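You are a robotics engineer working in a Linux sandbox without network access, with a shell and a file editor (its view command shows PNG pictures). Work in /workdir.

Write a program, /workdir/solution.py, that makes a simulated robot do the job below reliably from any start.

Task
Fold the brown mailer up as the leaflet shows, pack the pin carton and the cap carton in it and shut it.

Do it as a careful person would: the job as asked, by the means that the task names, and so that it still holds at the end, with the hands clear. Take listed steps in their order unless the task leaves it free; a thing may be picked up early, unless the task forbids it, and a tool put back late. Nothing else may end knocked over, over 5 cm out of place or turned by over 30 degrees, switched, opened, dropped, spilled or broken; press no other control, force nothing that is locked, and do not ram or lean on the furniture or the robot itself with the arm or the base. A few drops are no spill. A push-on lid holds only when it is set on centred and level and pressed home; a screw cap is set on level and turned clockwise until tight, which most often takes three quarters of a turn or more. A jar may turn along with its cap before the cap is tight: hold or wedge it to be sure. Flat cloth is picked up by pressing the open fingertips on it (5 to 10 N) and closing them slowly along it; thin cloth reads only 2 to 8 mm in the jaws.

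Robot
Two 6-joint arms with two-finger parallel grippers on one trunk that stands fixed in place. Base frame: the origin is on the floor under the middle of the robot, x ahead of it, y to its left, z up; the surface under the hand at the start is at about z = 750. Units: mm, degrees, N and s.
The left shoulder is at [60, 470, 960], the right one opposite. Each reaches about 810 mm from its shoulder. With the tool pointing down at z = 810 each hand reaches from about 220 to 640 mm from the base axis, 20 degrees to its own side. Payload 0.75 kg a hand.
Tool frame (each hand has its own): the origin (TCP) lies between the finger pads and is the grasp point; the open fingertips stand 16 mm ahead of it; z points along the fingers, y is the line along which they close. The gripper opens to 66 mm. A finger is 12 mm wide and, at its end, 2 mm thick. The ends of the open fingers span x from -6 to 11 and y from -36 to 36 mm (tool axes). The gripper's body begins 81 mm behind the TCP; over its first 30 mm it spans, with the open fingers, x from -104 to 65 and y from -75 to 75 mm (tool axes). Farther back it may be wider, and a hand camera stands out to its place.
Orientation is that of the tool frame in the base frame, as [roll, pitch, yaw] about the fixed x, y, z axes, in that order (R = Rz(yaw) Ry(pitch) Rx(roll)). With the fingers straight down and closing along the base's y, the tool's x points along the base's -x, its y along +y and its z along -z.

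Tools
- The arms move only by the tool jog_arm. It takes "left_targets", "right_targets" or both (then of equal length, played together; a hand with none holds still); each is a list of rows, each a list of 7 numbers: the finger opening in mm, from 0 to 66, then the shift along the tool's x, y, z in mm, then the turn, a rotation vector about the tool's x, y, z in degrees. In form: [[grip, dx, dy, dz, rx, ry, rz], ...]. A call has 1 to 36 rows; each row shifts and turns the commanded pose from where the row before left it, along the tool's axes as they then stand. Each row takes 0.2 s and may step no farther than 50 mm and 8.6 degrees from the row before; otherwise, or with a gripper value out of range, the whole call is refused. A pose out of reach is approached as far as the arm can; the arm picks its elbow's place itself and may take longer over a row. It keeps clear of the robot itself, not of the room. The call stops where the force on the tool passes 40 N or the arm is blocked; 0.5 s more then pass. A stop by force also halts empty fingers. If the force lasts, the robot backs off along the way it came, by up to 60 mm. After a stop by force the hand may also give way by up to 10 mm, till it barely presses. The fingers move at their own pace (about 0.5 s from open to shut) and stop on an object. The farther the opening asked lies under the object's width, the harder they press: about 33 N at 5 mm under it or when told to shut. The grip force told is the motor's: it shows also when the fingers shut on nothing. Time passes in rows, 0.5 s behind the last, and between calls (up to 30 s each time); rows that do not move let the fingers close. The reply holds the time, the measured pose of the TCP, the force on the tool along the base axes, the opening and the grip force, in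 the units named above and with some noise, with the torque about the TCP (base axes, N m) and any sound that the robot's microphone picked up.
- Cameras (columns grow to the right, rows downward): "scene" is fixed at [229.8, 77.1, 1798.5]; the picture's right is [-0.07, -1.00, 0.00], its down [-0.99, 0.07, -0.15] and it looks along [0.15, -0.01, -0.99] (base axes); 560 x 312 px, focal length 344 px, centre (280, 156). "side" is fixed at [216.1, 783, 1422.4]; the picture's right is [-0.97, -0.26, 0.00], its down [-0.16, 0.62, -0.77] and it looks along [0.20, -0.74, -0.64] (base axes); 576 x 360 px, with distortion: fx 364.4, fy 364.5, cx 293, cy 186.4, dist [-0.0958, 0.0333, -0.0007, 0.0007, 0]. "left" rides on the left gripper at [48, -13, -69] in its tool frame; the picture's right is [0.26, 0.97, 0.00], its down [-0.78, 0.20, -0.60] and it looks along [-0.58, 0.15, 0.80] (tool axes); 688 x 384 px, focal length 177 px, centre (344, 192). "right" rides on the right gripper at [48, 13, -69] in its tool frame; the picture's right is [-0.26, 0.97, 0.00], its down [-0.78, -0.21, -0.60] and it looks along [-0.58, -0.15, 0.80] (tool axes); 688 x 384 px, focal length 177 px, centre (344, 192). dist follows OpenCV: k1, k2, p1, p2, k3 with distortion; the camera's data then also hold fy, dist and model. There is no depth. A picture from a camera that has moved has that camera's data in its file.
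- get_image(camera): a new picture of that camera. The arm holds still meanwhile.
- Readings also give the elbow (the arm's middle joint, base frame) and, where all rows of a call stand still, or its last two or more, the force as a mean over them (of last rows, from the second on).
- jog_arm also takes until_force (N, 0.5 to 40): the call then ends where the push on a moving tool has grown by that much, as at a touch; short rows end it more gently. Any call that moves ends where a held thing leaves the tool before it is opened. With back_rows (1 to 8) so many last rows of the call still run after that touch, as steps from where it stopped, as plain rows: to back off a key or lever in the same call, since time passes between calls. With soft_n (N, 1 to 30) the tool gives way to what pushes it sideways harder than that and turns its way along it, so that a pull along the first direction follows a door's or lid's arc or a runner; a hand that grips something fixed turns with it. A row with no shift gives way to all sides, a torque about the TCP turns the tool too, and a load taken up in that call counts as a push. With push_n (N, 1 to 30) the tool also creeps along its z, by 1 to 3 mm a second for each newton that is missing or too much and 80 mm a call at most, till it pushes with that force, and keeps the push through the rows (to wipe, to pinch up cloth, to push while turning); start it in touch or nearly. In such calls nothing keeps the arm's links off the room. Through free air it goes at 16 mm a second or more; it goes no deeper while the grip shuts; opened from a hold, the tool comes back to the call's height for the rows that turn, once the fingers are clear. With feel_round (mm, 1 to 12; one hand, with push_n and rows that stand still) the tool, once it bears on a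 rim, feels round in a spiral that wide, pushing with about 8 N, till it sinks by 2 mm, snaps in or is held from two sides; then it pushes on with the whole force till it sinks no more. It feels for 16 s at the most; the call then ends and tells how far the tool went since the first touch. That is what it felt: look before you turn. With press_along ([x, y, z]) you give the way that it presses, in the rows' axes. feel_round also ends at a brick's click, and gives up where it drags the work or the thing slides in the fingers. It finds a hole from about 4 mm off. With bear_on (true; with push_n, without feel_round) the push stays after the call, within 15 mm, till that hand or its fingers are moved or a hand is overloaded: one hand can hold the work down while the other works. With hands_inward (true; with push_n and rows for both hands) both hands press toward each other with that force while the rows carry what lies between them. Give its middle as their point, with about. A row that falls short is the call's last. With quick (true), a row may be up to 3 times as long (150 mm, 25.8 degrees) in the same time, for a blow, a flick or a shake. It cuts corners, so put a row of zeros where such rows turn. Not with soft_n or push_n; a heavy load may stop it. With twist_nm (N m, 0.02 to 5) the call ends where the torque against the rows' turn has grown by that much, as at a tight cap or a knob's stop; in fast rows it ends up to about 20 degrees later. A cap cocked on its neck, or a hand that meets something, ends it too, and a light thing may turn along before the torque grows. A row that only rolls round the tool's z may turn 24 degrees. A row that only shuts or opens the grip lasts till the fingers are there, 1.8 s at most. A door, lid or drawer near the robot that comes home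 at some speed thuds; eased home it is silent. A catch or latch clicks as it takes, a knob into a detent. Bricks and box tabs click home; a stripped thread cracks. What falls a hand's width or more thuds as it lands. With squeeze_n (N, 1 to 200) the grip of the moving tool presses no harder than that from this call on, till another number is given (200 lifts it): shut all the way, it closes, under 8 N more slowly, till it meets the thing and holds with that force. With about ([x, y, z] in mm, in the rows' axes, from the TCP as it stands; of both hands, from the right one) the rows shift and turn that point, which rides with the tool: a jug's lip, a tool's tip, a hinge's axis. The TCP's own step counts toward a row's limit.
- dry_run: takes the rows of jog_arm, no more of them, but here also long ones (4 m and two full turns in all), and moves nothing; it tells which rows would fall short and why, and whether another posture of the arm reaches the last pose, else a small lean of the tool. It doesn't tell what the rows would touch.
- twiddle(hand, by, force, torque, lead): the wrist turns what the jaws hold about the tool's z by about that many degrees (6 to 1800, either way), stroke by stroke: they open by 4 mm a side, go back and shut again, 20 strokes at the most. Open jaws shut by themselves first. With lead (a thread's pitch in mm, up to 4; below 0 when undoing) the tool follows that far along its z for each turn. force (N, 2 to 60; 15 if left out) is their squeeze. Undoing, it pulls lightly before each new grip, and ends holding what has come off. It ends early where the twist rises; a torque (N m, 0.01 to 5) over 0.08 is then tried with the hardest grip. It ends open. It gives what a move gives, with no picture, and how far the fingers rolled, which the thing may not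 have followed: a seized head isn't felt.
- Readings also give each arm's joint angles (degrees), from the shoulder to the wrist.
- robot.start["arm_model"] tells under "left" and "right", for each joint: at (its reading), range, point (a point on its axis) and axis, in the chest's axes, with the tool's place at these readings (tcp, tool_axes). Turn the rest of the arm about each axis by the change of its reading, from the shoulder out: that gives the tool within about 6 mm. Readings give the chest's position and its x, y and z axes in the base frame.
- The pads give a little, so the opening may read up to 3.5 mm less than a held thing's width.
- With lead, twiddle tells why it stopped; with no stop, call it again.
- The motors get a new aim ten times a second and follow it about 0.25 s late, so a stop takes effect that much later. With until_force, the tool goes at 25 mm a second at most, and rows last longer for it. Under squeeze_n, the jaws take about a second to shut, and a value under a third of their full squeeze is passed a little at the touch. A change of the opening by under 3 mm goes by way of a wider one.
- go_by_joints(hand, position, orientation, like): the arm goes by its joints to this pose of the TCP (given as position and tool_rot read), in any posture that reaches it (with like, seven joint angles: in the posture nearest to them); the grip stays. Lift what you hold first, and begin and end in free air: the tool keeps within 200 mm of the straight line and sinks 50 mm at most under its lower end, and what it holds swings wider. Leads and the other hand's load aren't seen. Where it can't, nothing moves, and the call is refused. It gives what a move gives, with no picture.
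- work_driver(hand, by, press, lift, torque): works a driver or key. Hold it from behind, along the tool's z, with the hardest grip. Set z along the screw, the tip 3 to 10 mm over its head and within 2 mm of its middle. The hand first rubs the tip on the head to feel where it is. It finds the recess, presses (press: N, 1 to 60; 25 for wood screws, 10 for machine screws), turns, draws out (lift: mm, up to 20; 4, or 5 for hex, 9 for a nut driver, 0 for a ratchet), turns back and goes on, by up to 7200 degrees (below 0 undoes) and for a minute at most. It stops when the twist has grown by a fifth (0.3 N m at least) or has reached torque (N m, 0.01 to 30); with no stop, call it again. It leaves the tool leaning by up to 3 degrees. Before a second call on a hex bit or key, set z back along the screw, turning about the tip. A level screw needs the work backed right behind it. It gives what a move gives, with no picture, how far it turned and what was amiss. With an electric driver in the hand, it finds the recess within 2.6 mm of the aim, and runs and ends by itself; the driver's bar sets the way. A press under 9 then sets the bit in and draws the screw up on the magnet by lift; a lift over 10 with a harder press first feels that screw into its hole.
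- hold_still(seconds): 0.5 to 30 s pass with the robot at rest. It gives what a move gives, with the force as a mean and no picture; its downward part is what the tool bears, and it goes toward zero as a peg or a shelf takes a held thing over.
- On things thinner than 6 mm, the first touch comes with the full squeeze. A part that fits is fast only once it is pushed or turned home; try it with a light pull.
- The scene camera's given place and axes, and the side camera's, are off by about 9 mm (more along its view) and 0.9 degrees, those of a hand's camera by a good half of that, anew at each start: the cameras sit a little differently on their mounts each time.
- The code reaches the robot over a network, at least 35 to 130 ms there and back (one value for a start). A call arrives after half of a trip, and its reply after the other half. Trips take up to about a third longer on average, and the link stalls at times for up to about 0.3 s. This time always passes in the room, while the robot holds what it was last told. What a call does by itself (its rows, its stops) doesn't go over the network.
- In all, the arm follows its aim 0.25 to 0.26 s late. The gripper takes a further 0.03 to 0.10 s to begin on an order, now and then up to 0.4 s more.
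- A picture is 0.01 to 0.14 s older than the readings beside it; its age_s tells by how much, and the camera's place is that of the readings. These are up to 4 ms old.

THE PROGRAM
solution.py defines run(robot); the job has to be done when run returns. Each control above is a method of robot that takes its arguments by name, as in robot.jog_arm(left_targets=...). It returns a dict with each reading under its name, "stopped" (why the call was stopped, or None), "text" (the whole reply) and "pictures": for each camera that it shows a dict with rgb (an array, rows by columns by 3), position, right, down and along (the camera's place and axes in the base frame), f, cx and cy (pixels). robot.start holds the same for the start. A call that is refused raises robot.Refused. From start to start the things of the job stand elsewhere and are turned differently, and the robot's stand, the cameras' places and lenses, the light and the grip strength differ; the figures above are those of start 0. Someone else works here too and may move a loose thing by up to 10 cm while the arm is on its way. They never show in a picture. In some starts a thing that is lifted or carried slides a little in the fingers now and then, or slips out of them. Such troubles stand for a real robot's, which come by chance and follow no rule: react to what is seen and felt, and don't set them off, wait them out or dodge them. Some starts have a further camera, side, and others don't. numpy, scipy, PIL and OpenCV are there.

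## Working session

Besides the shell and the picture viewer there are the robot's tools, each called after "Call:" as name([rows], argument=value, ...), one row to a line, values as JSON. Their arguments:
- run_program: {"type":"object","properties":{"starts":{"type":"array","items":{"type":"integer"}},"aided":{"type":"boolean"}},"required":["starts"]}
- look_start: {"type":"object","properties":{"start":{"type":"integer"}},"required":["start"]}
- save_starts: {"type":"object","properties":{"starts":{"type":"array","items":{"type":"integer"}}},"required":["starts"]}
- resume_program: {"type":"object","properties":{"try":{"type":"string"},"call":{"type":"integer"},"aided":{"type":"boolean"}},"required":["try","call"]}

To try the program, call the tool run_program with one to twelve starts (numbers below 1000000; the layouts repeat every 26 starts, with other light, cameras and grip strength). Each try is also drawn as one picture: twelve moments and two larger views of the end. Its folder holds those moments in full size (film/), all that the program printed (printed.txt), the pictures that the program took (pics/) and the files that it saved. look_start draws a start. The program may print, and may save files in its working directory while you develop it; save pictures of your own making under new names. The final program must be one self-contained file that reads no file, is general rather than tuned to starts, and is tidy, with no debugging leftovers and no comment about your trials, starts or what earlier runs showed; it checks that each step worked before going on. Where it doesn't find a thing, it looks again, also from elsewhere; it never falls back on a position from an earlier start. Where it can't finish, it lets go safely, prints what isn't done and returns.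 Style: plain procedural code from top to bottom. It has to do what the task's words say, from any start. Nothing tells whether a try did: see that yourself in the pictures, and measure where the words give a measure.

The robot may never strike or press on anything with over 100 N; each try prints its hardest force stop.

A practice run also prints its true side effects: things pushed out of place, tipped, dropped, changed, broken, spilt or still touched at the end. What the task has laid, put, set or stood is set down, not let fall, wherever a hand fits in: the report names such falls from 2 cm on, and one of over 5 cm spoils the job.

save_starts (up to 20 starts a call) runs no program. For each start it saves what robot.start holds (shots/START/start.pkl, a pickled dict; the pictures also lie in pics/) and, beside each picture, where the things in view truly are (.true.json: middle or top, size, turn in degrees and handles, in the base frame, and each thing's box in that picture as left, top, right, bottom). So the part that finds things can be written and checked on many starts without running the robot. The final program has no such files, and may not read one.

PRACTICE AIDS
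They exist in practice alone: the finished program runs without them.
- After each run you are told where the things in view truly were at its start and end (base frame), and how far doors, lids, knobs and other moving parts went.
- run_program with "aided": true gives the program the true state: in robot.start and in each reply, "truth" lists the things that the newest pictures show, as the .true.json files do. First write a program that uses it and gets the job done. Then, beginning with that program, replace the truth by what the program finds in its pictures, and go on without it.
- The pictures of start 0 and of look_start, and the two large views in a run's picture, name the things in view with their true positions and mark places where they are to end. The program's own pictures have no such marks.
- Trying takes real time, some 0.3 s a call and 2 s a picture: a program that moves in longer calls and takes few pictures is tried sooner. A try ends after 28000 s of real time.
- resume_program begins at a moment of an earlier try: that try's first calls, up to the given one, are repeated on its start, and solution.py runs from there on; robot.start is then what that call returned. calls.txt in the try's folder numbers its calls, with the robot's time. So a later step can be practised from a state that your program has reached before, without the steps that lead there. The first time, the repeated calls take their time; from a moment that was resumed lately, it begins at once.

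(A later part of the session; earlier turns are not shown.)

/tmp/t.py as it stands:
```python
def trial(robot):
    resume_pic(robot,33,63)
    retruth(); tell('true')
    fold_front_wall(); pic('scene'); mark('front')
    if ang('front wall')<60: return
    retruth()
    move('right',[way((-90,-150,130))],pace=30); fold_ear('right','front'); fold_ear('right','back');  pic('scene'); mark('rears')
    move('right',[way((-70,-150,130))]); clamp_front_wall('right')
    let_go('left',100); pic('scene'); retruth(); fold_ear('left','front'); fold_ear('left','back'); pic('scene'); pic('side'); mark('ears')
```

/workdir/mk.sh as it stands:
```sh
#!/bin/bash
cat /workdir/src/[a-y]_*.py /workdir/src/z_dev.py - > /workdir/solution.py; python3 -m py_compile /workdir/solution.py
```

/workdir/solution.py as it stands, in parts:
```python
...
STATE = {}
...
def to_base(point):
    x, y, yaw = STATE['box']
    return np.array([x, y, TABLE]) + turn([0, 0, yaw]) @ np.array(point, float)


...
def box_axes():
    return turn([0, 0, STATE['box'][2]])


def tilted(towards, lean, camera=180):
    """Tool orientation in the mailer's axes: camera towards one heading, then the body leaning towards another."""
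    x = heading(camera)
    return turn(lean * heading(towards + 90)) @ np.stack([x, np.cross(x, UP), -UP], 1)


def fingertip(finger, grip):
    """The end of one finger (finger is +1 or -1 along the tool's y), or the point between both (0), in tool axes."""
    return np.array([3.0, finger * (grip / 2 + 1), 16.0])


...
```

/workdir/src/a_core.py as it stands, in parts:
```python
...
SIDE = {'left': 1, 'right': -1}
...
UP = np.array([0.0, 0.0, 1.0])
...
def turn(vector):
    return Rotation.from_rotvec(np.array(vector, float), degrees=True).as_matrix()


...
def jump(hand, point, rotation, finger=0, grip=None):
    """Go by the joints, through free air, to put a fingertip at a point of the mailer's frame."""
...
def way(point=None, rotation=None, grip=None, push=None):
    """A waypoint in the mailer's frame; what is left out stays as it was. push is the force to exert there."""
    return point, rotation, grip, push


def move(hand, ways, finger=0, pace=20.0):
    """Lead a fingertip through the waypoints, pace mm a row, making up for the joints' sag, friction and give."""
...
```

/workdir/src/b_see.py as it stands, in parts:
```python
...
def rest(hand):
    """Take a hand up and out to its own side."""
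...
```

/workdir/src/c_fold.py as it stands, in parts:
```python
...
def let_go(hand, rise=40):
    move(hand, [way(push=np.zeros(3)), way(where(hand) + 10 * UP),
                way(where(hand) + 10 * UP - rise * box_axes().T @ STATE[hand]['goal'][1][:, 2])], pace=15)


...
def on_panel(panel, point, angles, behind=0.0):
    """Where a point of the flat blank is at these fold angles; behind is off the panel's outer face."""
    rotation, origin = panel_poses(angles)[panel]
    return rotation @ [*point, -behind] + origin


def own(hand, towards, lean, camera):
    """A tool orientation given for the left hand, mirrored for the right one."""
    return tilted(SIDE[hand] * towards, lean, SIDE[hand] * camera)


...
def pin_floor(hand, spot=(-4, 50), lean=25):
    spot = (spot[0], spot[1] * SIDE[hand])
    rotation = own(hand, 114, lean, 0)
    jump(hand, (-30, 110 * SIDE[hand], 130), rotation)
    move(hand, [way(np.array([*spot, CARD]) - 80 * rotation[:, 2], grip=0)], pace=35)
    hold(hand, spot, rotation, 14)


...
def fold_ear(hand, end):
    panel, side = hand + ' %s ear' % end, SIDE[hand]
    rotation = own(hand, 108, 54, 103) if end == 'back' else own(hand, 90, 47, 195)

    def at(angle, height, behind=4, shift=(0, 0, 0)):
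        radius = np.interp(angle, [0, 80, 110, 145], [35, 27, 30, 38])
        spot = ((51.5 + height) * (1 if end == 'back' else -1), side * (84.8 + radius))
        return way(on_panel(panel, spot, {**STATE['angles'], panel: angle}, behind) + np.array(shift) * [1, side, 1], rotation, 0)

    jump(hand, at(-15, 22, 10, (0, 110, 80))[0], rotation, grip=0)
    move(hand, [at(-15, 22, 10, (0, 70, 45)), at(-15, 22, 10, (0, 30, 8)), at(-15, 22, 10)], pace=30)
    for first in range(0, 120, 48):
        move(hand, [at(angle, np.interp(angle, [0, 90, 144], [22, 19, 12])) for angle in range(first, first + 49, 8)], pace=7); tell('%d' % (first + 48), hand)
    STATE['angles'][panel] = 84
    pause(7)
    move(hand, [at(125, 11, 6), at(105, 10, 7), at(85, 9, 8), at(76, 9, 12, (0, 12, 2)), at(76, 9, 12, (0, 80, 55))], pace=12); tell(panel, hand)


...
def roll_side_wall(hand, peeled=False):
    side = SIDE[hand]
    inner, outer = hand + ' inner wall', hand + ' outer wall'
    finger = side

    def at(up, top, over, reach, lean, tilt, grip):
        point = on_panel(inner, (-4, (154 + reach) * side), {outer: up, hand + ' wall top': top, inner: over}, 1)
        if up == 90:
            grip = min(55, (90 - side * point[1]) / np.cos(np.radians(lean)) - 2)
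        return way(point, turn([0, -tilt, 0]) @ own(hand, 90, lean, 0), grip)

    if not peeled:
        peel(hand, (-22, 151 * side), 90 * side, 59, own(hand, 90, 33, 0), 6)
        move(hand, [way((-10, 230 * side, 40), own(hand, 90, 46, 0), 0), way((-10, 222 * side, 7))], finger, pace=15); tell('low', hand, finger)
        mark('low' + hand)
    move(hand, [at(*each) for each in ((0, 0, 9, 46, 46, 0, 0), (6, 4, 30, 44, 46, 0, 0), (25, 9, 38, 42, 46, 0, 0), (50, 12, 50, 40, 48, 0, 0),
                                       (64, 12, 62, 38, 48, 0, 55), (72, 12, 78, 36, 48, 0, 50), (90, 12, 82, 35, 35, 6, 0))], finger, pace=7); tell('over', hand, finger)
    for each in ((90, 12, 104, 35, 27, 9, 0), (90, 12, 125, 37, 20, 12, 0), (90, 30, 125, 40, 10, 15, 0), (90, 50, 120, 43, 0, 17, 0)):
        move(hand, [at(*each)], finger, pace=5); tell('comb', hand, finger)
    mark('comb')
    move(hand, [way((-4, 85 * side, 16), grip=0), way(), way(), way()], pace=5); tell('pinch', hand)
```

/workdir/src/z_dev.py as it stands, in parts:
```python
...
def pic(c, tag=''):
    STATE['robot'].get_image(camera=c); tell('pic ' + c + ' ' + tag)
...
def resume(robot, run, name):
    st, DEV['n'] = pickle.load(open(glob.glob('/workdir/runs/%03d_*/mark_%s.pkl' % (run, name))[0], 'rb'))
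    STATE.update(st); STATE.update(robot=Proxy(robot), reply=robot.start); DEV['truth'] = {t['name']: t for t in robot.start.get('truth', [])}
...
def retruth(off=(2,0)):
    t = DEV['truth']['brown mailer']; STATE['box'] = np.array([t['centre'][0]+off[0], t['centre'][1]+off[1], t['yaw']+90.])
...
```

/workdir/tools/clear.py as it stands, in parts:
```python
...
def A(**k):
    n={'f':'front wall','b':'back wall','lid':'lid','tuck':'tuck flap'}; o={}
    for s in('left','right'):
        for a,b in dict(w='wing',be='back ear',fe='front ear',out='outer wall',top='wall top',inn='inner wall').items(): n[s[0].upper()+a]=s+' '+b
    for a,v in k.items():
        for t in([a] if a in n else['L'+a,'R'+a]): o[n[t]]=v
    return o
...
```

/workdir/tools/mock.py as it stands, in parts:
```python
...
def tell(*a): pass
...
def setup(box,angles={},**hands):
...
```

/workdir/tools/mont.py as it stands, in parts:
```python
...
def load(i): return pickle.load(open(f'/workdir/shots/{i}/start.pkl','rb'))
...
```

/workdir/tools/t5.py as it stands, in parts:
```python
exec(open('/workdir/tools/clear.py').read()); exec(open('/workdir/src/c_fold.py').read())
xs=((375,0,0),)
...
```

View /workdir/runs/044_start5/film.png

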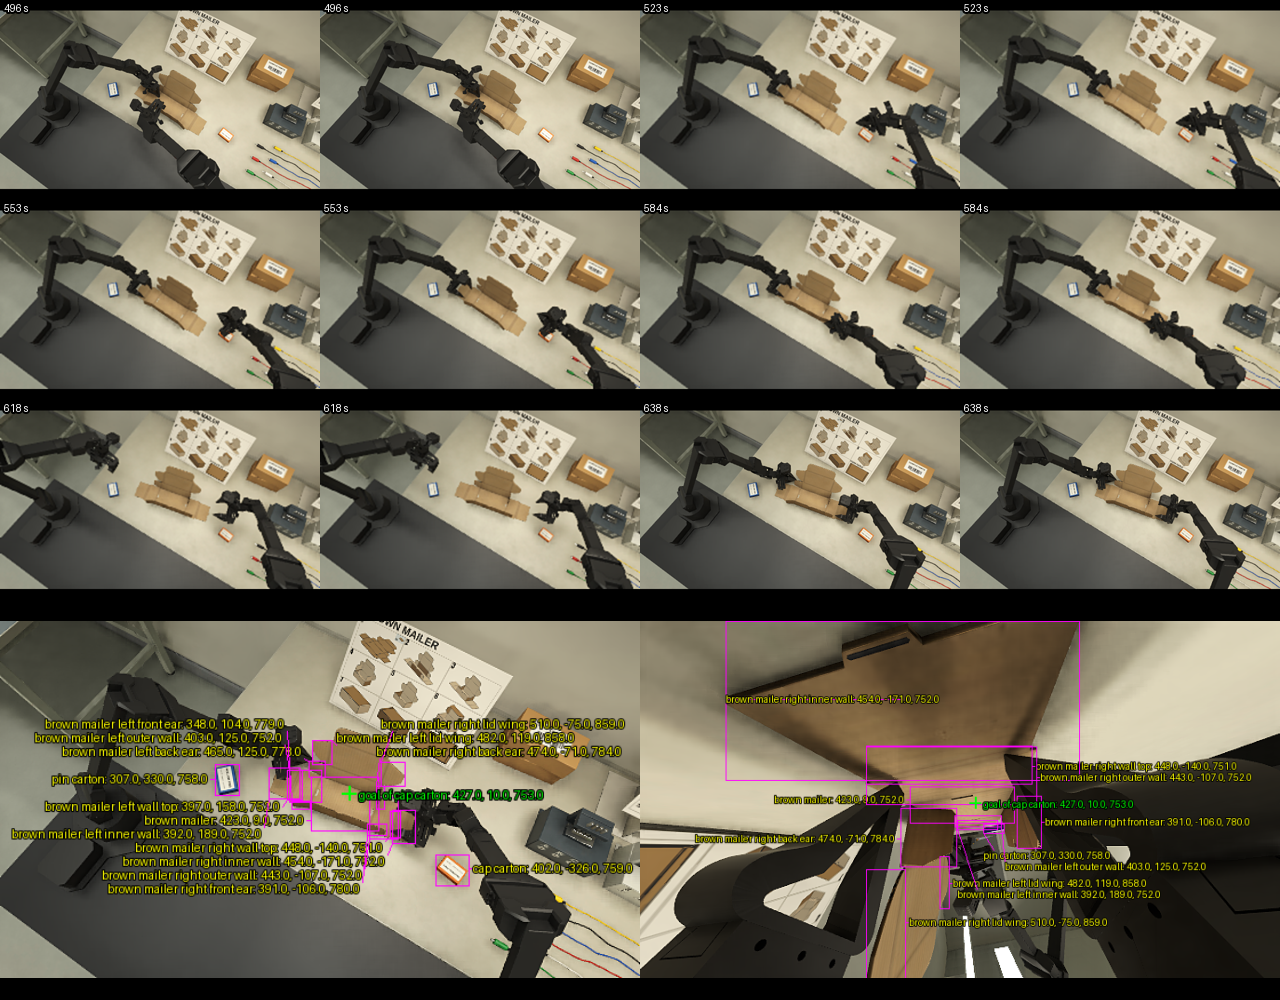

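```bash
cd /workdir; ls runs/044_start5/film; tail -40 runs/044_start5/calls.txt | cut -c1-100 | tr '\n' ';'; python3 - <<'E'
import pickle
L=pickle.load(open('/workdir/runs/044_start5/log.pkl','rb'))
for n,k,st,r in L:
    if n in(150,152,153,154,158,159,160,161,172,173,174):
        t={x['name']:x for x in r['truth']}
        m=t['brown mailer']; print(n,m['centre'],m['yaw'],m['tilt'],{k[13:]:round(v['now'],1) for k,v in t.items() if 'now' in v and abs(v['now'])>.4})
print(m)
E
```

```text
00_496s.png
01_496s.png
02_523s.png
03_523s.png
04_553s.png
05_553s.png
06_584s.png
07_584s.png
08_618s.png
09_618s.png
10_638s.png
11_638s.png
137 498.7 s jog_arm;138 502.6 s jog_arm;139 505.7 s jog_arm;140 509.3 s jog_arm;141 514.3 s jog_arm;142 516.0 s jog_arm;143 517.6 s jog_arm;144 519.4 s jog_arm;145 522.5 s jog_arm;146 525.8 s jog_arm;147 529.2 s jog_arm;148 531.0 s jog_arm;149 541.7 s hold_still;150 547.5 s jog_arm;151 552.6 s jog_arm;152 554.8 s jog_arm;153 557.6 s jog_arm;154 560.1 s jog_arm;155 562.5 s jog_arm;156 570.1 s hold_still;157 574.5 s jog_arm;158 579.0 s jog_arm;159 581.2 s jog_arm;160 584.0 s jog_arm;161 586.5 s jog_arm;162 588.9 s jog_arm;163 596.5 s hold_still;164 600.7 s jog_arm;165 604.6 s jog_arm;166 607.8 s jog_arm;167 613.0 s jog_arm;168 618.1 s jog_arm;169 619.7 s jog_arm;170 621.4 s jog_arm;171 623.2 s jog_arm;172 629.4 s jog_arm;173 631.7 s jog_arm;174 634.5 s jog_arm;175 636.9 s jog_arm;176 638.4 s jog_arm;150 [382.0, 0.0, 752.0] -94.0 0 {'left wall top': -1.4, 'left inner wall': 1.7, 'left front ear': -13.1, 'left back ear': -10.4, 'right lid wing': 14.2, 'right back ear': -10.4, 'front wall': 87.7}
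152 [382.0, 0.0, 752.0] -94.0 0 {'left wall top': -1.4, 'left inner wall': 1.6, 'right back ear': -20.8, 'left front ear': -13.1, 'left back ear': -10.4, 'right lid wing': 14.2, 'back wall': 83.3}
153 [383.0, 0.0, 752.0] -94.0 0 {'right back ear': 29.0, 'left wall top': -1.4, 'left inner wall': 1.7, 'left back ear': -10.4, 'left front ear': -13.1, 'right lid wing': 14.2, 'right front ear': -13.1}
154 [383.0, 0.0, 752.0] -94.0 0 {'right back ear': 51.1, 'left wall top': -1.5, 'left inner wall': 1.7, 'right outer wall': -1.5, 'right wall top': 1.5, 'left back ear': -10.4, 'left front ear': -13.1, 'right lid wing': 14.2, 'right front ear': -13.1, 'back wall': 94.4}
158 [382.0, 0.0, 752.0] -94.0 0 {'left wall top': -1.5, 'left inner wall': 1.8, 'left front ear': -13.0, 'left back ear': -10.4, 'right wall top': 1.2, 'right front ear': -13.0, 'front wall': 87.6, 'back wall': 80.5}
159 [384.0, 2.0, 757.0] -94.0 3 {'left wall top': 3.9, 'left inner wall': 6.0, 'right front ear': -9.5, 'left outer wall': -13.0, 'right wall top': 1.2, 'right outer wall': 3.4, 'left front ear': -13.0, 'left back ear': -10.3, 'right back ear': 84.2, 'front wall': 82.4}
160 [397.0, 4.0, 752.0] -89.0 0 {'left wall top': -1.7, 'right front ear': 17.5, 'left inner wall': 2.0, 'right outer wall': 0.6, 'right wall top': 1.2, 'left front ear': -13.0, 'left back ear': -10.3, 'right back ear': 84.2, 'front wall': 91.0}
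161 [401.0, 6.0, 752.0] -87.0 1 {'right front ear': 17.3, 'left wall top': -1.5, 'left inner wall': 1.8, 'left outer wall': 0.5, 'right outer wall': -2.1, 'left front ear': -13.0, 'right wall top': 1.2, 'left back ear': -10.3, 'right back ear': 84.2, 'front wall': 103.4}
172 [423.0, 11.0, 752.0] -80.0 0 {'right inner wall': 0.6, 'right front ear': 3.5, 'right back ear': 84.2, 'right lid wing': 14.1, 'left inner wall': 1.1, 'left back ear': -10.3, 'front wall': 87.8, 'back wall': 80.5}
173 [423.0, 11.0, 752.0] -80.0 0 {'right wall top': -0.5, 'left back ear': -23.2, 'right inner wall': 0.8, 'right front ear': 3.5, 'right back ear': 84.2, 'left inner wall': 1.0, 'right lid wing': 14.1, 'left front ear': -13.0}
174 [423.0, 11.0, 752.0] -80.0 0 {'right wall top': -0.6, 'left back ear': 2.8, 'right inner wall': 0.8, 'right front ear': 3.5, 'right back ear': 84.2, 'left inner wall': 1.0, 'left front ear': -13.0, 'right lid wing': 14.1}
{'name': 'brown mailer', 'centre': [423.0, 11.0, 752.0], 'size': [176.0, 103.0, 3.0], 'yaw': -80.0, 'tilt': 0, 'foot_top_z': [750.0, 753.0]}
```

```bash
cd /workdir; python3 - <<'E'
s=open('src/c_fold.py').read()
s=s.replace("""    finger = side

    def at(up""","""    finger = -side

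    def at(up""")
s=s.replace("point = on_panel(inner, (-4, (154","point = on_panel(inner, (0, (154")
s=s.replace("own(hand, 90, lean, 0), grip)","own(hand, 90, lean, 180), grip)")
s=s.replace("59, own(hand, 90, 33, 0), 6)","59, own(hand, 90, 33, 180), 6)").replace("own(hand, 90, 46, 0), 0), way((-10, 222","own(hand, 90, 46, 180), 0), way((-10, 222")
s=s.replace("((90, 12, 104, 35, 27, 9, 0), (90, 12, 125, 37, 20, 12, 0), (90, 30, 125, 40, 10, 15, 0), (90, 50, 120, 43, 0, 17, 0))","((90, 12, 104, 35, 27, 12, 0), (90, 12, 125, 37, 20, 18, 0), (90, 30, 125, 37, 12, 25, 0))")
s=s.replace("""    move(hand, [way((-4, 85 * side, 16), grip=0), way(), way(), way()], pace=5); tell('pinch', hand)""","")
open('src/c_fold.py','w').write(s)
E
./mk.sh <<'E'
def trial(robot):
    resume(robot,44,'walls'); retruth()
    rest('right'); let_go('left',70); rest('left'); pin_floor('left'); retruth()
    jump('right',(-22,-260,110),own('right',90,33,180))
    roll_side_wall('right')
    R=turn([0,-28,0])@own('right',90,5,180)
    for g,z in ((20,33),(16,31),(13,29),(10,27),(10,24),(10,21),(10,18),(10,15),(0,12)):
        move('right',[way((0,-84,z),R,g),way(),way()],pace=4); tell('g%d z%d'%(g,z),'right')
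    pic('right')
    move('right',[way(grip=50),way(),way()]); tell('open50','right')
E
```

```text
(no output)
```

Call:
resume_program(try="044_start5", call=150, aided=true)

```text
start 5: the program ran to its end; ended at 629 s after 34 calls; force stops 0; side effects: sample mailer is still touched; picture: runs/045_start5/film.png
truly, at the start (base frame, mm): brown mailer middle [347.0, 13.0, 751.0], turned -97.0 degrees; pin carton middle [307.0, 330.0, 758.0], turned -135.0 degrees; brown mailer inside top [351.0, 13.0, 753.0], turned -97.0 degrees; cap carton middle [402.0, -326.0, 759.0], turned 80.0 degrees; brown mailer right inner wall middle [324.0, -168.0, 751.0], turned to -0.0 degrees (shut 90.0, open 0.0); brown mailer right wall top middle [328.0, -136.0, 751.0], turned to -0.0 degrees (shut 90.0, open 0.0); brown mailer left outer wall middle [363.0, 130.0, 751.0], turned to -0.0 degrees (shut 90.0, open 0.0); brown mailer right back ear middle [412.0, -103.0, 751.0], turned to 0.0 degrees (shut 90.0, open 0.0); brown mailer left front ear middle [282.0, 130.0, 751.0], turned to -0.0 degrees (shut 90.0, open 0.0); brown mailer right outer wall middle [332.0, -104.0, 751.0], turned to -0.0 degrees (shut 90.0, open 0.0); brown mailer left wall top middle [367.0, 163.0, 751.0], turned to -0.0 degrees (shut 90.0, open 0.0); brown mailer left inner wall middle [371.0, 195.0, 751.0], turned to -0.0 degrees (shut 90.0, open 0.0); brown mailer left back ear middle [440.0, 110.0, 751.0], turned to 0.0 degrees (shut 90.0, open 0.0); brown mailer right lid wing middle [494.0, -105.0, 751.0], turned to 0.0 degrees (shut 90.0, open 0.0); brown mailer front wall middle [267.0, 24.0, 751.0], turned to 0.0 degrees (shut 90.0, open 0.0); brown mailer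 right front ear middle [255.0, -83.0, 751.0], turned to -0.0 degrees (shut 90.0, open 0.0)
truly, at the end (base frame, mm): brown mailer middle [385.0, -2.0, 751.0], turned -94.0 degrees; pin carton middle [307.0, 330.0, 758.0], turned -135.0 degrees; brown mailer inside top [389.0, -2.0, 753.0], turned -94.0 degrees; cap carton middle [402.0, -326.0, 759.0], turned 80.0 degrees; brown mailer right outer wall middle [377.0, -120.0, 753.0], turned to 2.1 degrees (shut 90.0, open 0.0); brown mailer right front ear middle [318.0, -104.0, 779.0], turned to -13.4 degrees (shut 90.0, open 0.0); brown mailer left outer wall middle [394.0, 116.0, 752.0], turned to 0.3 degrees (shut 90.0, open 0.0); brown mailer left front ear middle [333.0, 109.0, 779.0], turned to -13.0 degrees (shut 90.0, open 0.0); brown mailer right back ear middle [436.0, -113.0, 779.0], turned to -10.4 degrees (shut 90.0, open 0.0); brown mailer right wall top middle [375.0, -152.0, 754.0], turned to 0.3 degrees (shut 90.0, open 0.0); brown mailer front wall middle [330.0, 2.0, 780.0], turned to 82.3 degrees (shut 90.0, open 0.0); brown mailer left back ear middle [451.0, 101.0, 779.0], turned to -10.6 degrees (shut 90.0, open 0.0); brown mailer left wall top middle [396.0, 148.0, 752.0], turned to -1.1 degrees (shut 90.0, open 0.0); brown mailer back wall middle [440.0, -6.0, 781.0], turned to 84.3 degrees (shut 90.0, open 0.0); brown mailer right inner wall middle [373.0, -179.0, 771.0], turned to 33.6 degrees (shut 90.0, open 0.0); brown mailer right lid wing middle [435.0, -104.0, 861.0], turned to 14.1 degrees (shut 90.0, open 0.0)
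truly, parts that move: brown mailer right inner wall turns from 90 (shut) to 0 (open) degrees: -0 at the start, -0.2 to 41.8 on the way, 33.6 at the end; brown mailer right wall top turns from 90 (shut) to 0 (open) degrees: -0 at the start, -0.2 to 8.2 on the way, 0.3 at the end; brown mailer left outer wall turns from 90 (shut) to 0 (open) degrees: -0 at the start, -0.1 to 0.3 on the way, 0.3 at the end; brown mailer right back ear turns from 90 (shut) to 0 (open) degrees: 0 at the start, -25.1 to 0 on the way, -10.4 at the end; brown mailer left front ear turns from 90 (shut) to 0 (open) degrees: -0 at the start, -13.1 to -0 on the way, -13 at the end; brown mailer right outer wall turns from 90 (shut) to 0 (open) degrees: -0 at the start, -0.1 to 2.1 on the way, 2.1 at the end; brown mailer left wall top turns from 90 (shut) to 0 (open) degrees: -0 at the start, -1.4 to -0 on the way, -1.1 at the end; brown mailer left inner wall turns from 90 (shut) to 0 (open) degrees: -0 at the start, -0 to 1.6 on the way, 1 at the end
2 -0.4 -0.2) F(-1 -11 3) [-2 0 1 y0] Lbe=-11 Lfe=-13 Ltop=-1 Rbe=-11 Rfe=-13 b=85 f=88
165 peel r(-23 -192 44) e(-1.0 -0.9 -0.7) F(-2 -10 8) [-2 1 1 y0] Lbe=-11 Lfe=-13 Ltop=-1 Rbe=-11 Rfe=-13 Rin=41 Rlidw=14 Rtop=8 b=85 f=88
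167 set r(-20 -213 45) e(1.6 0.1 -1.6) F(2 1 -0) [-2 1 1 y0] Lbe=-11 Lfe=-13 Ltop=-1 Rfe=-13 Rin=19 b=85 f=88
168 low r(-10 -224 5) e(-0.5 -2.3 -2.4) F(-0 -1 0) [-2 1 1 y0] Lbe=-11 Lfe=-13 Ltop=-1 Rin=19 b=85 f=88
== mark lowright call 168
170 over r(-1 -52 66) e(-1.5 0.1 -1.1) F(-1 -1 -0) [-1 0 1 y0] Lbe=-11 Lfe=-13 Ltop=-1 Rbe=-10 Rfe=-13 Rin=34 Rlidw=14 Rout=2 b=84 f=86
171 comb r(-1 -54 54) e(-0.8 0.5 0.3) F(-1 -1 0) [-1 0 1 y0] Lbe=-11 Lfe=-13 Ltop=-1 Rbe=-10 Rfe=-13 Rin=34 Rlidw=14 Rout=2 b=84 f=86
172 comb r(-0 -60 40) e(-0.5 -0.5 -1.6) F(-0 0 -0) [-1 0 1 y0] Lbe=-11 Lfe=-13 Ltop=-1 Rbe=-10 Rfe=-13 Rin=34 Rlidw=14 Rout=2 b=84 f=86
173 comb r(1 -66 33) e(0.9 0.8 -0.5) F(1 1 -0) [-1 0 1 y0] Lbe=-11 Lfe=-13 Ltop=-1 Rbe=-10 Rfe=-13 Rin=34 Rlidw=14 Rout=2 b=84 f=86
== mark comb call 173
174 g20 z33 r(-2 -85 32) e(-2.4 -0.6 -1.5) F(-1 -2 0) [-1 0 1 y0] Lbe=-11 Lfe=-13 Ltop=-1 Rbe=-10 Rfe=-13 Rin=34 Rlidw=14 Rout=2 b=84 f=86
175 g16 z31 r(-0 -82 30) e(-0.4 1.8 -1.0) F(0 2 -1) [-1 0 1 y0] Lbe=-11 Lfe=-13 Ltop=-1 Rbe=-10 Rfe=-13 Rin=34 Rlidw=14 Rout=2 b=84 f=86
176 g13 z29 r(0 -83 29) e(0.4 0.9 0.5) F(1 0 -0) [-1 0 1 y0] Lbe=-11 Lfe=-13 Ltop=-1 Rbe=-10 Rfe=-13 Rin=34 Rlidw=14 Rout=2 b=84 f=86
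177 g10 z27 r(-0 -85 26) e(-0.2 -0.7 -0.9) F(-1 -1 -1) [-1 0 1 y0] Lbe=-11 Lfe=-13 Ltop=-1 Rbe=-10 Rfe=-13 Rin=34 Rlidw=14 Rout=2 b=84 f=86
178 g10 z24 r(-1 -83 22) e(-0.5 0.5 -1.8) F(1 1 -1) [-1 0 1 y0] Lbe=-11 Lfe=-13 Ltop=-1 Rbe=-10 Rfe=-13 Rin=34 Rlidw=14 Rout=2 b=84 f=86
179 g10 z21 r(-1 -84 20) e(-0.9 0.4 -0.7) F(-0 -0 -0) [-1 0 1 y0] Lbe=-11 Lfe=-13 Ltop=-1 Rbe=-10 Rfe=-13 Rin=34 Rlidw=14 Rout=2 b=84 f=86
180 g10 z18 r(-1 -83 17) e(-0.7 0.8 -1.0) F(0 -0 -0) [-1 0 1 y0] Lbe=-11 Lfe=-13 Ltop=-1 Rbe=-10 Rfe=-13 Rin=34 Rlidw=14 Rout=2 b=84 f=86
181 g10 z15 r(-1 -86 13) e(-0.6 -1.8 -2.0) F(-1 -1 -0) [-1 0 1 y0] Lbe=-11 Lfe=-13 Ltop=-1 Rbe=-10 Rfe=-13 Rin=34 Rlidw=14 Rout=2 b=84 f=85
182 g0 z12 r(0 -84 10) e(0.3 0.3 -1.7) F(1 0 -0) [-1 0 1 y0] Lbe=-11 Lfe=-13 Ltop=-1 Rbe=-10 Rfe=-13 Rin=34 Rlidw=14 Rout=2 b=84 f=84
183 pic right  [-1 0 1 y0] Lbe=-11 Lfe=-13 Ltop=-1 Rbe=-10 Rfe=-13 Rin=34 Rlidw=14 Rout=2 b=84 f=84
184 open50 r(-0 -83 10) e(-0.3 0.8 -1.6) F(0 1 -0) [-1 0 1 y0] Lbe=-11 Lfe=-13 Ltop=-1 Rbe=-10 Rfe=-13 Rin=34 Rlidw=14 Rout=2 b=84 f=82
```

```bash
cd /workdir; cut -c1-140 runs/042_start5/printed.txt; echo; cut -c1-140 runs/040_start5/printed.txt; echo;  cut -c1-140 runs/037_start5/printed.txt | tail -12
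```

```text
start 81.1
93 1 [5] 98.3 98.3 -> 81.1 81.1 [-2 0 1 y0] b=76 f=81
143 3 [30] 142.3 142.3 -> 84.9 84.9 [-1 1 1 y0] Lfe=-6 Rfe=-6 b=76 f=85
143 6 [30, 30, 30] 146.6 146.9 -> 87.8 87.8 [2 2 1 y1] Lfe=-13 Rfe=-13 b=76 f=88
143 3 [1] 143.6 143.7 -> 87.8 87.8 [2 2 1 y1] Lfe=-13 Rfe=-13 b=76 f=88
143 3 [1] 143.5 143.5 -> 87.8 87.8 [2 2 1 y1] Lfe=-13 Rfe=-13 b=76 f=88
87.7
93 1 [20] 96.0 96.2 -> 87.8 87.8 [2 2 1 y1] Lfe=-13 Rfe=-13 b=76 f=88

113 pin l(6 53 5) e(-1.8 1.2 2.7) F(-1 1 15) [-1 -2 1 y0] Rbe=82 Rfe=82 b=76 f=74
117 down r(-23 -219 -0) e(-0.8 -1.3 -1.5) F(0 -0 2) [-1 -2 1 y0] Rfe=82 b=76 f=74
118 edge r(-22 -212 -0) e(-0.2 -1.0 0.4) F(-0 -12 2) [-1 -1 1 y0] Rbe=82 Rfe=82 b=76 f=74
120 peel r(-25 -190 46) e(-3.3 1.6 1.4) F(-1 -9 8) [-1 0 1 y-1] Rbe=82 Rfe=82 Rin=45 Rtop=7 b=76 f=74
122 set r(-22 -212 47) e(-0.0 1.7 0.1) F(2 1 -2) [-1 0 1 y-1] Rfe=82 Rin=21 b=76 f=74
123 low r(-12 -223 6) e(-1.8 -1.4 -1.1) F(-1 -0 1) [-1 0 1 y-1] Rin=21 b=76 f=74
== mark lowright call 123
124 comb 0 6 g0 r(-2 -205 1) e(-2.3 -4.8 -3.2) F(-3 -6 1) [0 0 1 y-1] Rin=20 b=76 f=74
125 comb 10 15 g0 r(-1 -194 28) e(-1.0 -0.7 -2.1) F(-1 -1 -1) [0 0 1 y-1] Rbe=82 Rin=30 Rout=6 Rtop=4 b=76 f=74
126 comb 30 35 g0 r(-1 -166 68) e(-1.0 -2.6 -5.1) F(0 -1 -2) [0 0 1 y-1] Rbe=82 Rfe=82 Rin=37 Rlidw=9 Rout=23 Rtop=9 b=76 f=74
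127 comb 50 60 g0 r(1 -118 90) e(0.8 -1.9 -1.9) F(-0 -2 1) [0 0 1 y-1] Rbe=82 Rfe=82 Rin=50 Rlidw=9 Rout=48 Rtop=13 b=76 f=74
128 comb 62 78 g55 r(1 -87 88) e(0.9 0.4 1.4) F(-1 -0 2) [0 0 1 y-1] Rbe=82 Rfe=82 Rin=61 Rlidw=9 Rout=65 Rtop=13 b=76 f=74
129 comb 70 92 g50 r(1 -72 77) e(0.9 -0.2 1.0) F(-1 -2 2) [0 0 1 y-1] Rbe=84 Rfe=83 Rin=78 Rlidw=9 Rout=72 Rtop=13 b=76 f=74
130 comb 90 92 g49 r(1 -48 68) e(1.0 0.6 1.4) F(-1 -0 1) [0 0 1 y-1] Rbe=92 Rfe=92 Rin=81 Rlidw=9 Rout=91 Rtop=11 b=76 f=74
131 comb 90 115 g43 r(2 -48 54) e(2.3 1.5 2.6) F(0 -0 1) g47.2 [0 0 1 y-1] Rbe=90 Rfe=89 Rin=104 Rlidw=9 Rout=88 Rtop=9 b=76 f=74
132 comb 90 135 g36 r(2 -55 41) e(2.0 -1.1 2.5) F(-1 -2 -1) [0 0 1 y-1] Rbe=89 Rfe=89 Rin=125 Rlidw=9 Rout=89 Rtop=8 b=76 f=74
TROUBLE the right hand was stopped: stopped in row 7 (right hand): the held thing left the tool; the commanded pose is now the measured one
133  [0 0 1 y-1] Rbe=90 Rfe=90 Rin=123 Rlidw=9 Rout=90 Rtop=31 b=76 f=74

85 free [-2 0 1 y0] Rlidw=9
== mark free call 85
90 pin l(-2 32 5) e(-1.7 1.8 2.5) F(-3 3 18) [-2 0 1 y0] b=76 f=81
[52.1, 40.2, 0.0, 90.9, 9.0, 28.9, -140.3]
[14.4, -9.0, 0.0, 142.7, 68.2, 49.4, 149.8]
   # 93 right hand out of reach, approached as far as the arm can: row 8 (row 8: the arm would meet the robot's body; short by 15.0 mm and 1
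TROUBLE the right hand was stopped: out of reach
93  [-2 -1 1 y0] b=76 f=81
```

```bash
cd /workdir; cat >> src/c_fold.py <<'E'


def right_wall(hand, end):
    """Nudge the front or back wall inwards, so that it springs back no farther than its crease makes it."""
    side, panel = SIDE[hand], end + ' wall'
    rotation = own(hand, 60, 55, 180) if end == 'back' else own(hand, 112, 40, 195)

    def at(angle, b=68, behind=4, rise=0):
        return way(on_panel(panel, (98 if end == 'back' else -98, side * b), {panel: angle}, behind) + rise * UP, rotation, 0)

    jump(hand, at(70, 200, 14, 70)[0], rotation, grip=0)
    move(hand, [at(70, 150, 14, 25), at(70, 110, 14), at(70, 68, 10)], pace=25)
    move(hand, [at(97)], pace=5); tell('nudge', hand)
    move(hand, [at(75, 68, 10), at(75, 120, 14), at(75, 200, 14, 60)], pace=15); tell('left', hand)
E
python3 tools/mock.py <<'E'
setup((384,0,-4),A(f=83,b=75,Rw=10,Rfe=84,Rbe=84))
pin_floor('left')
right_wall('right','front'); right_wall('right','back')
E
./mk.sh <<'E'
def trial(robot):
    resume(robot,43,'ears'); retruth()
    right_wall('right','front'); right_wall('right','back'); pic('scene')
    jump('right',(-22,-260,110),own('right',90,33,180))
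    roll_side_wall('right')
    R=turn([0,-28,0])@own('right',90,5,180)
    for g,z in ((20,33),(16,31),(13,29),(10,27),(10,24),(10,21),(10,18),(10,15),(0,12)):
        move('right',[way((0,-84,z),R,g),way(),way()],pace=4); tell('g%d z%d'%(g,z),'right')
    move('right',[way(grip=50),way(),way()]); tell('open50','right')
E
```

```text
right_wall:233 r JUMP q6=14..70 
right_wall:234 r move q6=8..13 cam/robot 21@4Traceback (most recent call last):
  File "/workdir/tools/mock.py", line 56, in <module>
    exec(sys.stdin.read())
    ~~~~^^^^^^^^^^^^^^^^^^
  File "<string>", line 3, in <module>
  File "/workdir/src/c_fold.py", line 234, in right_wall
    move(hand, [at(70, 150, 14, 25), at(70, 110, 14), at(70, 68, 10)], pace=25)
    ~~~~^^^^^^^^^^^^^^^^^^^^^^^^^^^^^^^^^^^^^^^^^^^^^^^^^^^^^^^^^^^^^^^^^^^^^^^
  File "<string>", line 217, in move
Trouble: the right hand cannot reach there
```

Call:
resume_program(try="043_start5", call=170, aided=true)

```text
start 5: the program ran to its end; ended at 618 s after 1 calls; force stops 0; side effects: sample mailer is still touched; picture: runs/046_start5/film.png
truly, at the start (base frame, mm): brown mailer middle [347.0, 13.0, 751.0], turned -97.0 degrees; pin carton middle [307.0, 330.0, 758.0], turned -135.0 degrees; brown mailer inside top [351.0, 13.0, 753.0], turned -97.0 degrees; cap carton middle [402.0, -326.0, 759.0], turned 80.0 degrees; brown mailer right inner wall middle [324.0, -168.0, 751.0], turned to -0.0 degrees (shut 90.0, open 0.0); brown mailer right wall top middle [328.0, -136.0, 751.0], turned to -0.0 degrees (shut 90.0, open 0.0); brown mailer left outer wall middle [363.0, 130.0, 751.0], turned to -0.0 degrees (shut 90.0, open 0.0); brown mailer right back ear middle [412.0, -103.0, 751.0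], turned to 0.0 degrees (shut 90.0, open 0.0); brown mailer left front ear middle [282.0, 130.0, 751.0], turned to -0.0 degrees (shut 90.0, open 0.0); brown mailer right outer wall middle [332.0, -104.0, 751.0], turned to -0.0 degrees (shut 90.0, open 0.0); brown mailer left wall top middle [367.0, 163.0, 751.0], turned to -0.0 degrees (shut 90.0, open 0.0); brown mailer left inner wall middle [371.0, 195.0, 751.0], turned to -0.0 degrees (shut 90.0, open 0.0); brown mailer left back ear middle [440.0, 110.0, 751.0], turned to 0.0 degrees (shut 90.0, open 0.0); brown mailer right lid wing middle [494.0, -105.0, 751.0], turned to 0.0 degrees (shut 90.0, open 0.0); brown mailer front wall middle [267.0, 24.0, 751.0], turned to 0.0 degrees (shut 90.0, open 0.0); brown mailer right front ear middle [255.0, -83.0, 751.0], turned to -0.0 degrees (shut 90.0, open 0.0)
truly, at the end (base frame, mm): brown mailer middle [385.0, -2.0, 751.0], turned -94.0 degrees; pin carton middle [307.0, 330.0, 758.0], turned -135.0 degrees; brown mailer inside top [389.0, -2.0, 753.0], turned -94.0 degrees; cap carton middle [402.0, -326.0, 759.0], turned 80.0 degrees; brown mailer left outer wall middle [393.0, 116.0, 752.0], turned to 0.2 degrees (shut 90.0, open 0.0); brown mailer left front ear middle [331.0, 109.0, 778.0], turned to -13.0 degrees (shut 90.0, open 0.0); brown mailer left back ear middle [455.0, 102.0, 777.0], turned to -1.1 degrees (shut 90.0, open 0.0); brown mailer front wall middle [329.0, 2.0, 780.0], turned to 81.0 degrees (shut 90.0, open 0.0); brown mailer back wall middle [449.0, -6.0, 779.0], turned to 66.2 degrees (shut 90.0, open 0.0); brown mailer left wall top middle [395.0, 149.0, 752.0], turned to -1.0 degrees (shut 90.0, open 0.0); brown mailer left inner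 wall middle [397.0, 181.0, 752.0], turned to 0.9 degrees (shut 90.0, open 0.0); brown mailer left lid wing middle [487.0, 91.0, 851.0], turned to 0.2 degrees (shut 90.0, open 0.0); brown mailer lid middle [481.0, -8.0, 851.0], turned to -0.5 degrees (shut 90.0, open 0.0); brown mailer right inner wall middle [374.0, -184.0, 752.0], turned to -0.1 degrees (shut 90.0, open 0.0); brown mailer right front ear middle [345.0, -91.0, 783.0], turned to 72.3 degrees (shut 90.0, open 0.0); brown mailer right wall top middle [376.0, -152.0, 752.0], turned to -0.1 degrees (shut 90.0, open 0.0)
truly, parts that move: brown mailer right inner wall turns from 90 (shut) to 0 (open) degrees: -0 at the start, -0.1 to -0 on the way, -0.1 at the end; brown mailer right wall top turns from 90 (shut) to 0 (open) degrees: -0 at the start, -0.1 to -0 on the way, -0.1 at the end; brown mailer left outer wall turns from 90 (shut) to 0 (open) degrees: -0 at the start, -0.1 to 0.2 on the way, 0.2 at the end; brown mailer right back ear turns from 90 (shut) to 0 (open) degrees: 0 at the start, -8.4 to 137.5 on the way, 81.3 at the end; brown mailer left front ear turns from 90 (shut) to 0 (open) degrees: -0 at the start, -13.1 to -0 on the way, -13 at the end; brown mailer right outer wall turns from 90 (shut) to 0 (open) degrees: -0 at the start, -0 to 0.1 on the way, 0.1 at the end; brown mailer left wall top turns from 90 (shut) to 0 (open) degrees: -0 at the start, -1.4 to -0 on the way, -1 at the end; brown mailer left inner wall turns from 90 (shut) to 0 (open) degrees: -0 at the start, -0 to 1.7 on the way, 0.9 at the end
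TROUBLE the right hand cannot reach there
171  [-2 0 1 y0] Lbe=-1 Lfe=-13 Rfe=72 b=66 f=81
```

```bash
cd /workdir; head -12 runs/046_start5/printed.txt
```

```text
TROUBLE the right hand cannot reach there
171  [-2 0 1 y0] Lbe=-1 Lfe=-13 Rfe=72 b=66 f=81
```

```bash
cd /workdir; python3 - <<'E'
s=open('src/c_fold.py').read()
s=s.replace("own(hand, 112, 40, 195)\n\n    def at(angle, b=68","own(hand, 90, 47, 195)\n\n    def at(angle, b=74")
s=s.replace("at(70, 68, 10)","at(70, 74, 10)").replace("at(75, 68, 10)","at(75, 74, 10)")
open('src/c_fold.py','w').write(s)
E
python3 tools/mock.py <<'E'
setup((384,0,-4),A(f=83,b=70,Rw=10,Rfe=84,Rbe=84),right=((30,-173,67),tilted(-112,48,-172),0))
STATE['left']['goal']=(to_base((-4,50,3))-box_axes()@tilted(114,25,0)@fingertip(0,0),box_axes()@tilted(114,25,0))
right_wall('right','front'); right_wall('right','back')
E
sed -n '/^def trial/,$p' solution.py > /tmp/t.py; ./mk.sh < /tmp/t.py
```

```text
right_wall:234 r move f/front wall 5@6; f/Rfront ear 7@6; t/front wall 5@6; t/Rfront ear 7@6
right_wall:235 r move f/front wall 4@0; f/Rfront ear 4@0; t/front wall 0@1; t/Rfront ear 0@2
right_wall:236 r move f/front wall 5@1; f/Rfront ear 5@1; t/front wall 0@0; t/Rfront ear 0@0
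right_wall:234 r move f/Rwing 2@6; t/back wall 3@6; t/lid 4@6; t/Rwing 3@6; t/Rback ear 5@6; cam/Rwing 7@6
right_wall:235 r move f/lid 3@5; f/Rwing 0@0; t/back wall 0@0; t/lid 0@2; t/Rwing 0@0; t/Rback ear 0@1; cam/Rwing 4@3; f/back wall 3@5; rail/Rwing 0@4; f/Rback ear 4@5
right_wall:236 r move f/back wall 6@0; f/lid 5@0; f/Rwing 0@0; f/Rback ear 7@0; t/back wall 0@0; t/lid 0@0; t/Rwing 0@0; t/Rback ear 0@0; rail/Rwing 0@0; cam/Rwing 4@0
```

Call:
resume_program(try="043_start5", call=170, aided=true)

```text
start 5: the program ran to its end; ended at 707 s after 46 calls; force stops 0; side effects: sample mailer is still touched; sample mailer right inner is still touched; picture: runs/047_start5/film.png
truly, at the start (base frame, mm): brown mailer middle [347.0, 13.0, 751.0], turned -97.0 degrees; pin carton middle [307.0, 330.0, 758.0], turned -135.0 degrees; brown mailer inside top [351.0, 13.0, 753.0], turned -97.0 degrees; cap carton middle [402.0, -326.0, 759.0], turned 80.0 degrees; brown mailer right inner wall middle [324.0, -168.0, 751.0], turned to -0.0 degrees (shut 90.0, open 0.0); brown mailer right wall top middle [328.0, -136.0, 751.0], turned to -0.0 degrees (shut 90.0, open 0.0); brown mailer left outer wall middle [363.0, 130.0, 751.0], turned to -0.0 degrees (shut 90.0, open 0.0); brown mailer right back ear middle [412.0, -103.0, 751.0], turned to 0.0 degrees (shut 90.0, open 0.0); brown mailer left front ear middle [282.0, 130.0, 751.0], turned to -0.0 degrees (shut 90.0, open 0.0); brown mailer right outer wall middle [332.0, -104.0, 751.0], turned to -0.0 degrees (shut 90.0, open 0.0); brown mailer left wall top middle [367.0, 163.0, 751.0], turned to -0.0 degrees (shut 90.0, open 0.0); brown mailer left inner wall middle [371.0,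 195.0, 751.0], turned to -0.0 degrees (shut 90.0, open 0.0); brown mailer left back ear middle [440.0, 110.0, 751.0], turned to 0.0 degrees (shut 90.0, open 0.0); brown mailer right lid wing middle [494.0, -105.0, 751.0], turned to 0.0 degrees (shut 90.0, open 0.0); brown mailer front wall middle [267.0, 24.0, 751.0], turned to 0.0 degrees (shut 90.0, open 0.0); brown mailer right front ear middle [255.0, -83.0, 751.0], turned to -0.0 degrees (shut 90.0, open 0.0)
truly, at the end (base frame, mm): brown mailer middle [390.0, -2.0, 751.0], turned -92.0 degrees; pin carton middle [307.0, 330.0, 758.0], turned -135.0 degrees; brown mailer inside top [394.0, -2.0, 753.0], turned -92.0 degrees; cap carton middle [402.0, -326.0, 759.0], turned 79.0 degrees; brown mailer right outer wall middle [387.0, -91.0, 781.0], turned to 88.7 degrees (shut 90.0, open 0.0); brown mailer right front ear middle [353.0, -86.0, 783.0], turned to 89.5 degrees (shut 90.0, open 0.0); brown mailer right inner wall middle [387.0, -73.0, 790.0], turned to 105.3 degrees (shut 90.0, open 0.0); brown mailer right wall top middle [387.0, -89.0, 813.0], turned to 48.2 degrees (shut 90.0, open 0.0); brown mailer right back ear middle [422.0, -89.0, 783.0], turned to 89.1 degrees (shut 90.0, open 0.0); brown mailer left outer wall middle [394.0, 116.0, 752.0], turned to 0.3 degrees (shut 90.0, open 0.0); brown mailer left back ear middle [451.0, 103.0, 779.0], turned to -1.0 degrees (shut 90.0, open 0.0); brown mailer left front ear middle [333.0, 107.0, 778.0], turned to -13.0 degrees (shut 90.0, open 0.0); brown mailer back wall middle [447.0, -4.0, 781.0], turned to 79.2 degrees (shut 90.0, open 0.0); brown mailer front wall middle [334.0, 0.0, 780.0], turned to 81.1 degrees (shut 90.0, open 0.0); brown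 mailer left wall top middle [395.0, 149.0, 752.0], turned to -0.9 degrees (shut 90.0, open 0.0); brown mailer right lid wing middle [454.0, -102.0, 860.0], turned to 14.1 degrees (shut 90.0, open 0.0)
truly, parts that move: brown mailer right inner wall turns from 90 (shut) to 0 (open) degrees: -0 at the start, -0.1 to 121.3 on the way, 105.3 at the end; brown mailer right wall top turns from 90 (shut) to 0 (open) degrees: -0 at the start, -0.1 to 66 on the way, 48.2 at the end; brown mailer left outer wall turns from 90 (shut) to 0 (open) degrees: -0 at the start, -0 to 0.4 on the way, 0.3 at the end; brown mailer right back ear turns from 90 (shut) to 0 (open) degrees: 0 at the start, 0 to 103.9 on the way, 89.1 at the end; brown mailer left front ear turns from 90 (shut) to 0 (open) degrees: -0 at the start, -13 to -0 on the way, -13 at the end; brown mailer right outer wall turns from 90 (shut) to 0 (open) degrees: -0 at the start, -0.1 to 93.5 on the way, 88.7 at the end; brown mailer left wall top turns from 90 (shut) to 0 (open) degrees: -0 at the start, -1 to -0 on the way, -0.9 at the end; brown mailer left inner wall turns from 90 (shut) to 0 (open) degrees: -0 at the start, -0 to 0.9 on the way, 0.9 at the end
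over r(4 -53 69) e(4.0 -1.1 2.5) F(-2 -2 2) [2 2 1 y2] Lbe=-1 Lfe=-13 Rbe=103 Rfe=117 Rin=41 Rlidw=14 Rout=93 Rtop=41 b=76 f=82
192 comb r(3 -54 56) e(3.4 -0.1 2.1) F(1 -0 3) [2 2 1 y2] Lbe=-1 Lfe=-13 Rbe=93 Rfe=90 Rin=51 Rlidw=14 Rout=90 Rtop=62 b=76 f=82
193 comb r(4 -58 46) e(3.9 1.9 4.4) F(-0 -0 3) [2 2 1 y2] Lbe=-1 Lfe=-13 Rbe=97 Rfe=95 Rin=69 Rlidw=14 Rout=91 Rtop=66 b=76 f=81
194 comb r(4 -66 37) e(3.5 0.7 3.5) F(1 2 2) [2 2 1 y2] Lbe=-1 Lfe=-13 Rbe=90 Rfe=90 Rin=101 Rlidw=14 Rout=90 Rtop=57 b=77 f=81
== mark comb call 194
195 g20 z33 r(1 -79 34) e(0.7 4.7 1.5) F(2 2 1) [2 2 1 y2] Lbe=-1 Lfe=-13 Rbe=89 Rfe=90 Rin=106 Rlidw=14 Rout=89 Rtop=56 b=77 f=81
196 lost r(0 -79 34) e(0.2 4.5 3.2) F(-1 -0 1) g19.7 [2 2 1 y2] Lbe=-1 Lfe=-13 Rbe=89 Rfe=89 Rin=107 Rlidw=14 Rout=89 Rtop=55 b=77 f=81
199 g16 z31 r(-0 -81 33) e(-0.4 3.4 2.1) F(1 3 -0) [2 1 1 y2] Lbe=-1 Lfe=-13 Rbe=89 Rfe=89 Rin=111 Rlidw=14 Rout=90 Rtop=55 b=77 f=81
200 lost r(-1 -82 33) e(-0.6 2.0 3.8) F(-1 -0 1) [2 1 1 y1] Lbe=-1 Lfe=-13 Rbe=90 Rfe=90 Rin=119 Rlidw=14 Rout=90 Rtop=50 b=77 f=81
203 lost r(-0 -83 33) e(-0.2 1.1 3.8) F(0 1 1) g16.6 [3 0 1 y2] Lbe=-1 Lfe=-13 Rbe=90 Rfe=90 Rin=119 Rlidw=14 Rout=90 Rtop=48 b=78 f=81
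205 g13 z29 r(-0 -83 33) e(-0.2 1.4 3.9) F(-0 -2 1) [3 0 1 y2] Lbe=-1 Lfe=-13 Rbe=90 Rfe=90 Rin=121 Rlidw=14 Rout=90 Rtop=50 b=78 f=81
206 lost r(0 -83 33) e(0.2 1.1 5.6) F(-1 2 2) g22.8 [3 -1 1 y2] Lfe=-13 Rbe=89 Rfe=90 Rin=115 Rlidw=14 Rout=90 Rtop=48 b=78 f=81
208 g10 z27 r(-0 -84 32) e(-0.3 -0.1 4.6) F(-3 -4 3) g11.3 [3 -1 1 y2] Lfe=-13 Rbe=90 Rfe=90 Rin=121 Rlidw=14 Rout=90 Rtop=54 b=78 f=82
209 lost r(0 -85 29) e(0.5 -1.1 5.3) F(-1 1 -1) g20.7 [3 -1 2 y1] Lfe=-13 Rbe=90 Rfe=90 Rin=117 Rlidw=14 Rout=90 Rtop=50 b=79 f=82
211 g10 z24 r(0 -84 29) e(0.3 -0.4 5.0) F(-2 -3 1) [3 -1 1 y2] Lfe=-13 Rbe=90 Rfe=90 Rin=121 Rlidw=14 Rout=90 Rtop=54 b=79 f=82
212 g10 z21 r(1 -84 26) e(1.3 -0.5 4.6) F(-1 -2 1) [3 -1 1 y2] Lfe=-13 Rbe=90 Rfe=90 Rin=120 Rlidw=14 Rout=90 Rtop=56 b=79 f=82
213 g10 z18 r(2 -84 22) e(2.3 0.0 4.4) F(-0 -2 5) [3 0 1 y2] Lfe=-13 Rbe=90 Rfe=90 Rin=120 Rlidw=14 Rout=90 Rtop=57 b=79 f=82
214 g10 z15 r(3 -84 21) e(2.6 -0.2 5.5) F(0 -2 5) [3 0 1 y2] Lfe=-13 Rbe=90 Rfe=90 Rin=120 Rlidw=14 Rout=90 Rtop=57 b=79 f=82
215 g0 z12 r(3 -85 20) e(2.9 -0.5 8.2) F(-3 -5 9) g8.9 [3 0 1 y2] Lfe=-13 Rbe=90 Rfe=90 Rin=120 Rlidw=14 Rout=90 Rtop=59 b=79 f=82
216 open50 r(-0 -82 14) e(-0.2 2.1 1.5) F(0 2 0) [3 0 1 y2] Lfe=-13 Rbe=89 Rfe=90 Rin=105 Rlidw=14 Rout=89 Rtop=48 b=79 f=81
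```

```bash
cd /workdir; head -8 runs/047_start5/printed.txt
```

```text
173 nudge r(-56 -76 42) e(-4.9 -2.3 -5.9) F(-3 -5 0) [0 1 2 y2] Lbe=-1 Lfe=-13 Rbe=81 Rfe=72 b=66 f=93
174 left r(-77 -200 99) e(1.1 -0.0 -3.3) F(0 0 -1) [1 1 1 y2] Lbe=-1 Lfe=-13 Rfe=72 b=66 f=88
177 nudge r(65 -83 47) e(13.8 -9.0 -0.8) F(5 -2 -1) [2 1 1 y3] Lbe=-1 Lfe=-13 Rbe=81 Rfe=72 Rlidw=14 b=91 f=88 lid=-3
178 left r(80 -201 99) e(2.0 -0.6 -3.7) F(3 1 -2) [2 1 1 y3] Lbe=-1 Lfe=-13 Llidw=-1 Rlidw=14 b=76 f=88 lid=-1
179 pic scene  [2 1 1 y3] Lbe=-1 Lfe=-13 Llidw=-1 Rlidw=14 b=76 f=88 lid=-1
183 down r(-21 -220 -1) e(1.3 -2.2 -1.6) F(-1 1 4) [2 1 1 y3] Lbe=-1 Lfe=-13 Llidw=-1 Rfe=72 b=76 f=88
184 edge r(-20 -212 -0) e(2.3 -0.6 0.3) F(-2 -11 5) [2 1 1 y3] Lbe=-1 Lfe=-13 Rbe=81 Rfe=72 b=76 f=88
186 peel r(-23 -192 43) e(-1.5 -0.5 -1.6) F(-2 -11 10) [2 2 1 y2] Lbe=-1 Lfe=-13 Rbe=81 Rfe=72 Rin=43 Rtop=6 b=76 f=88
```

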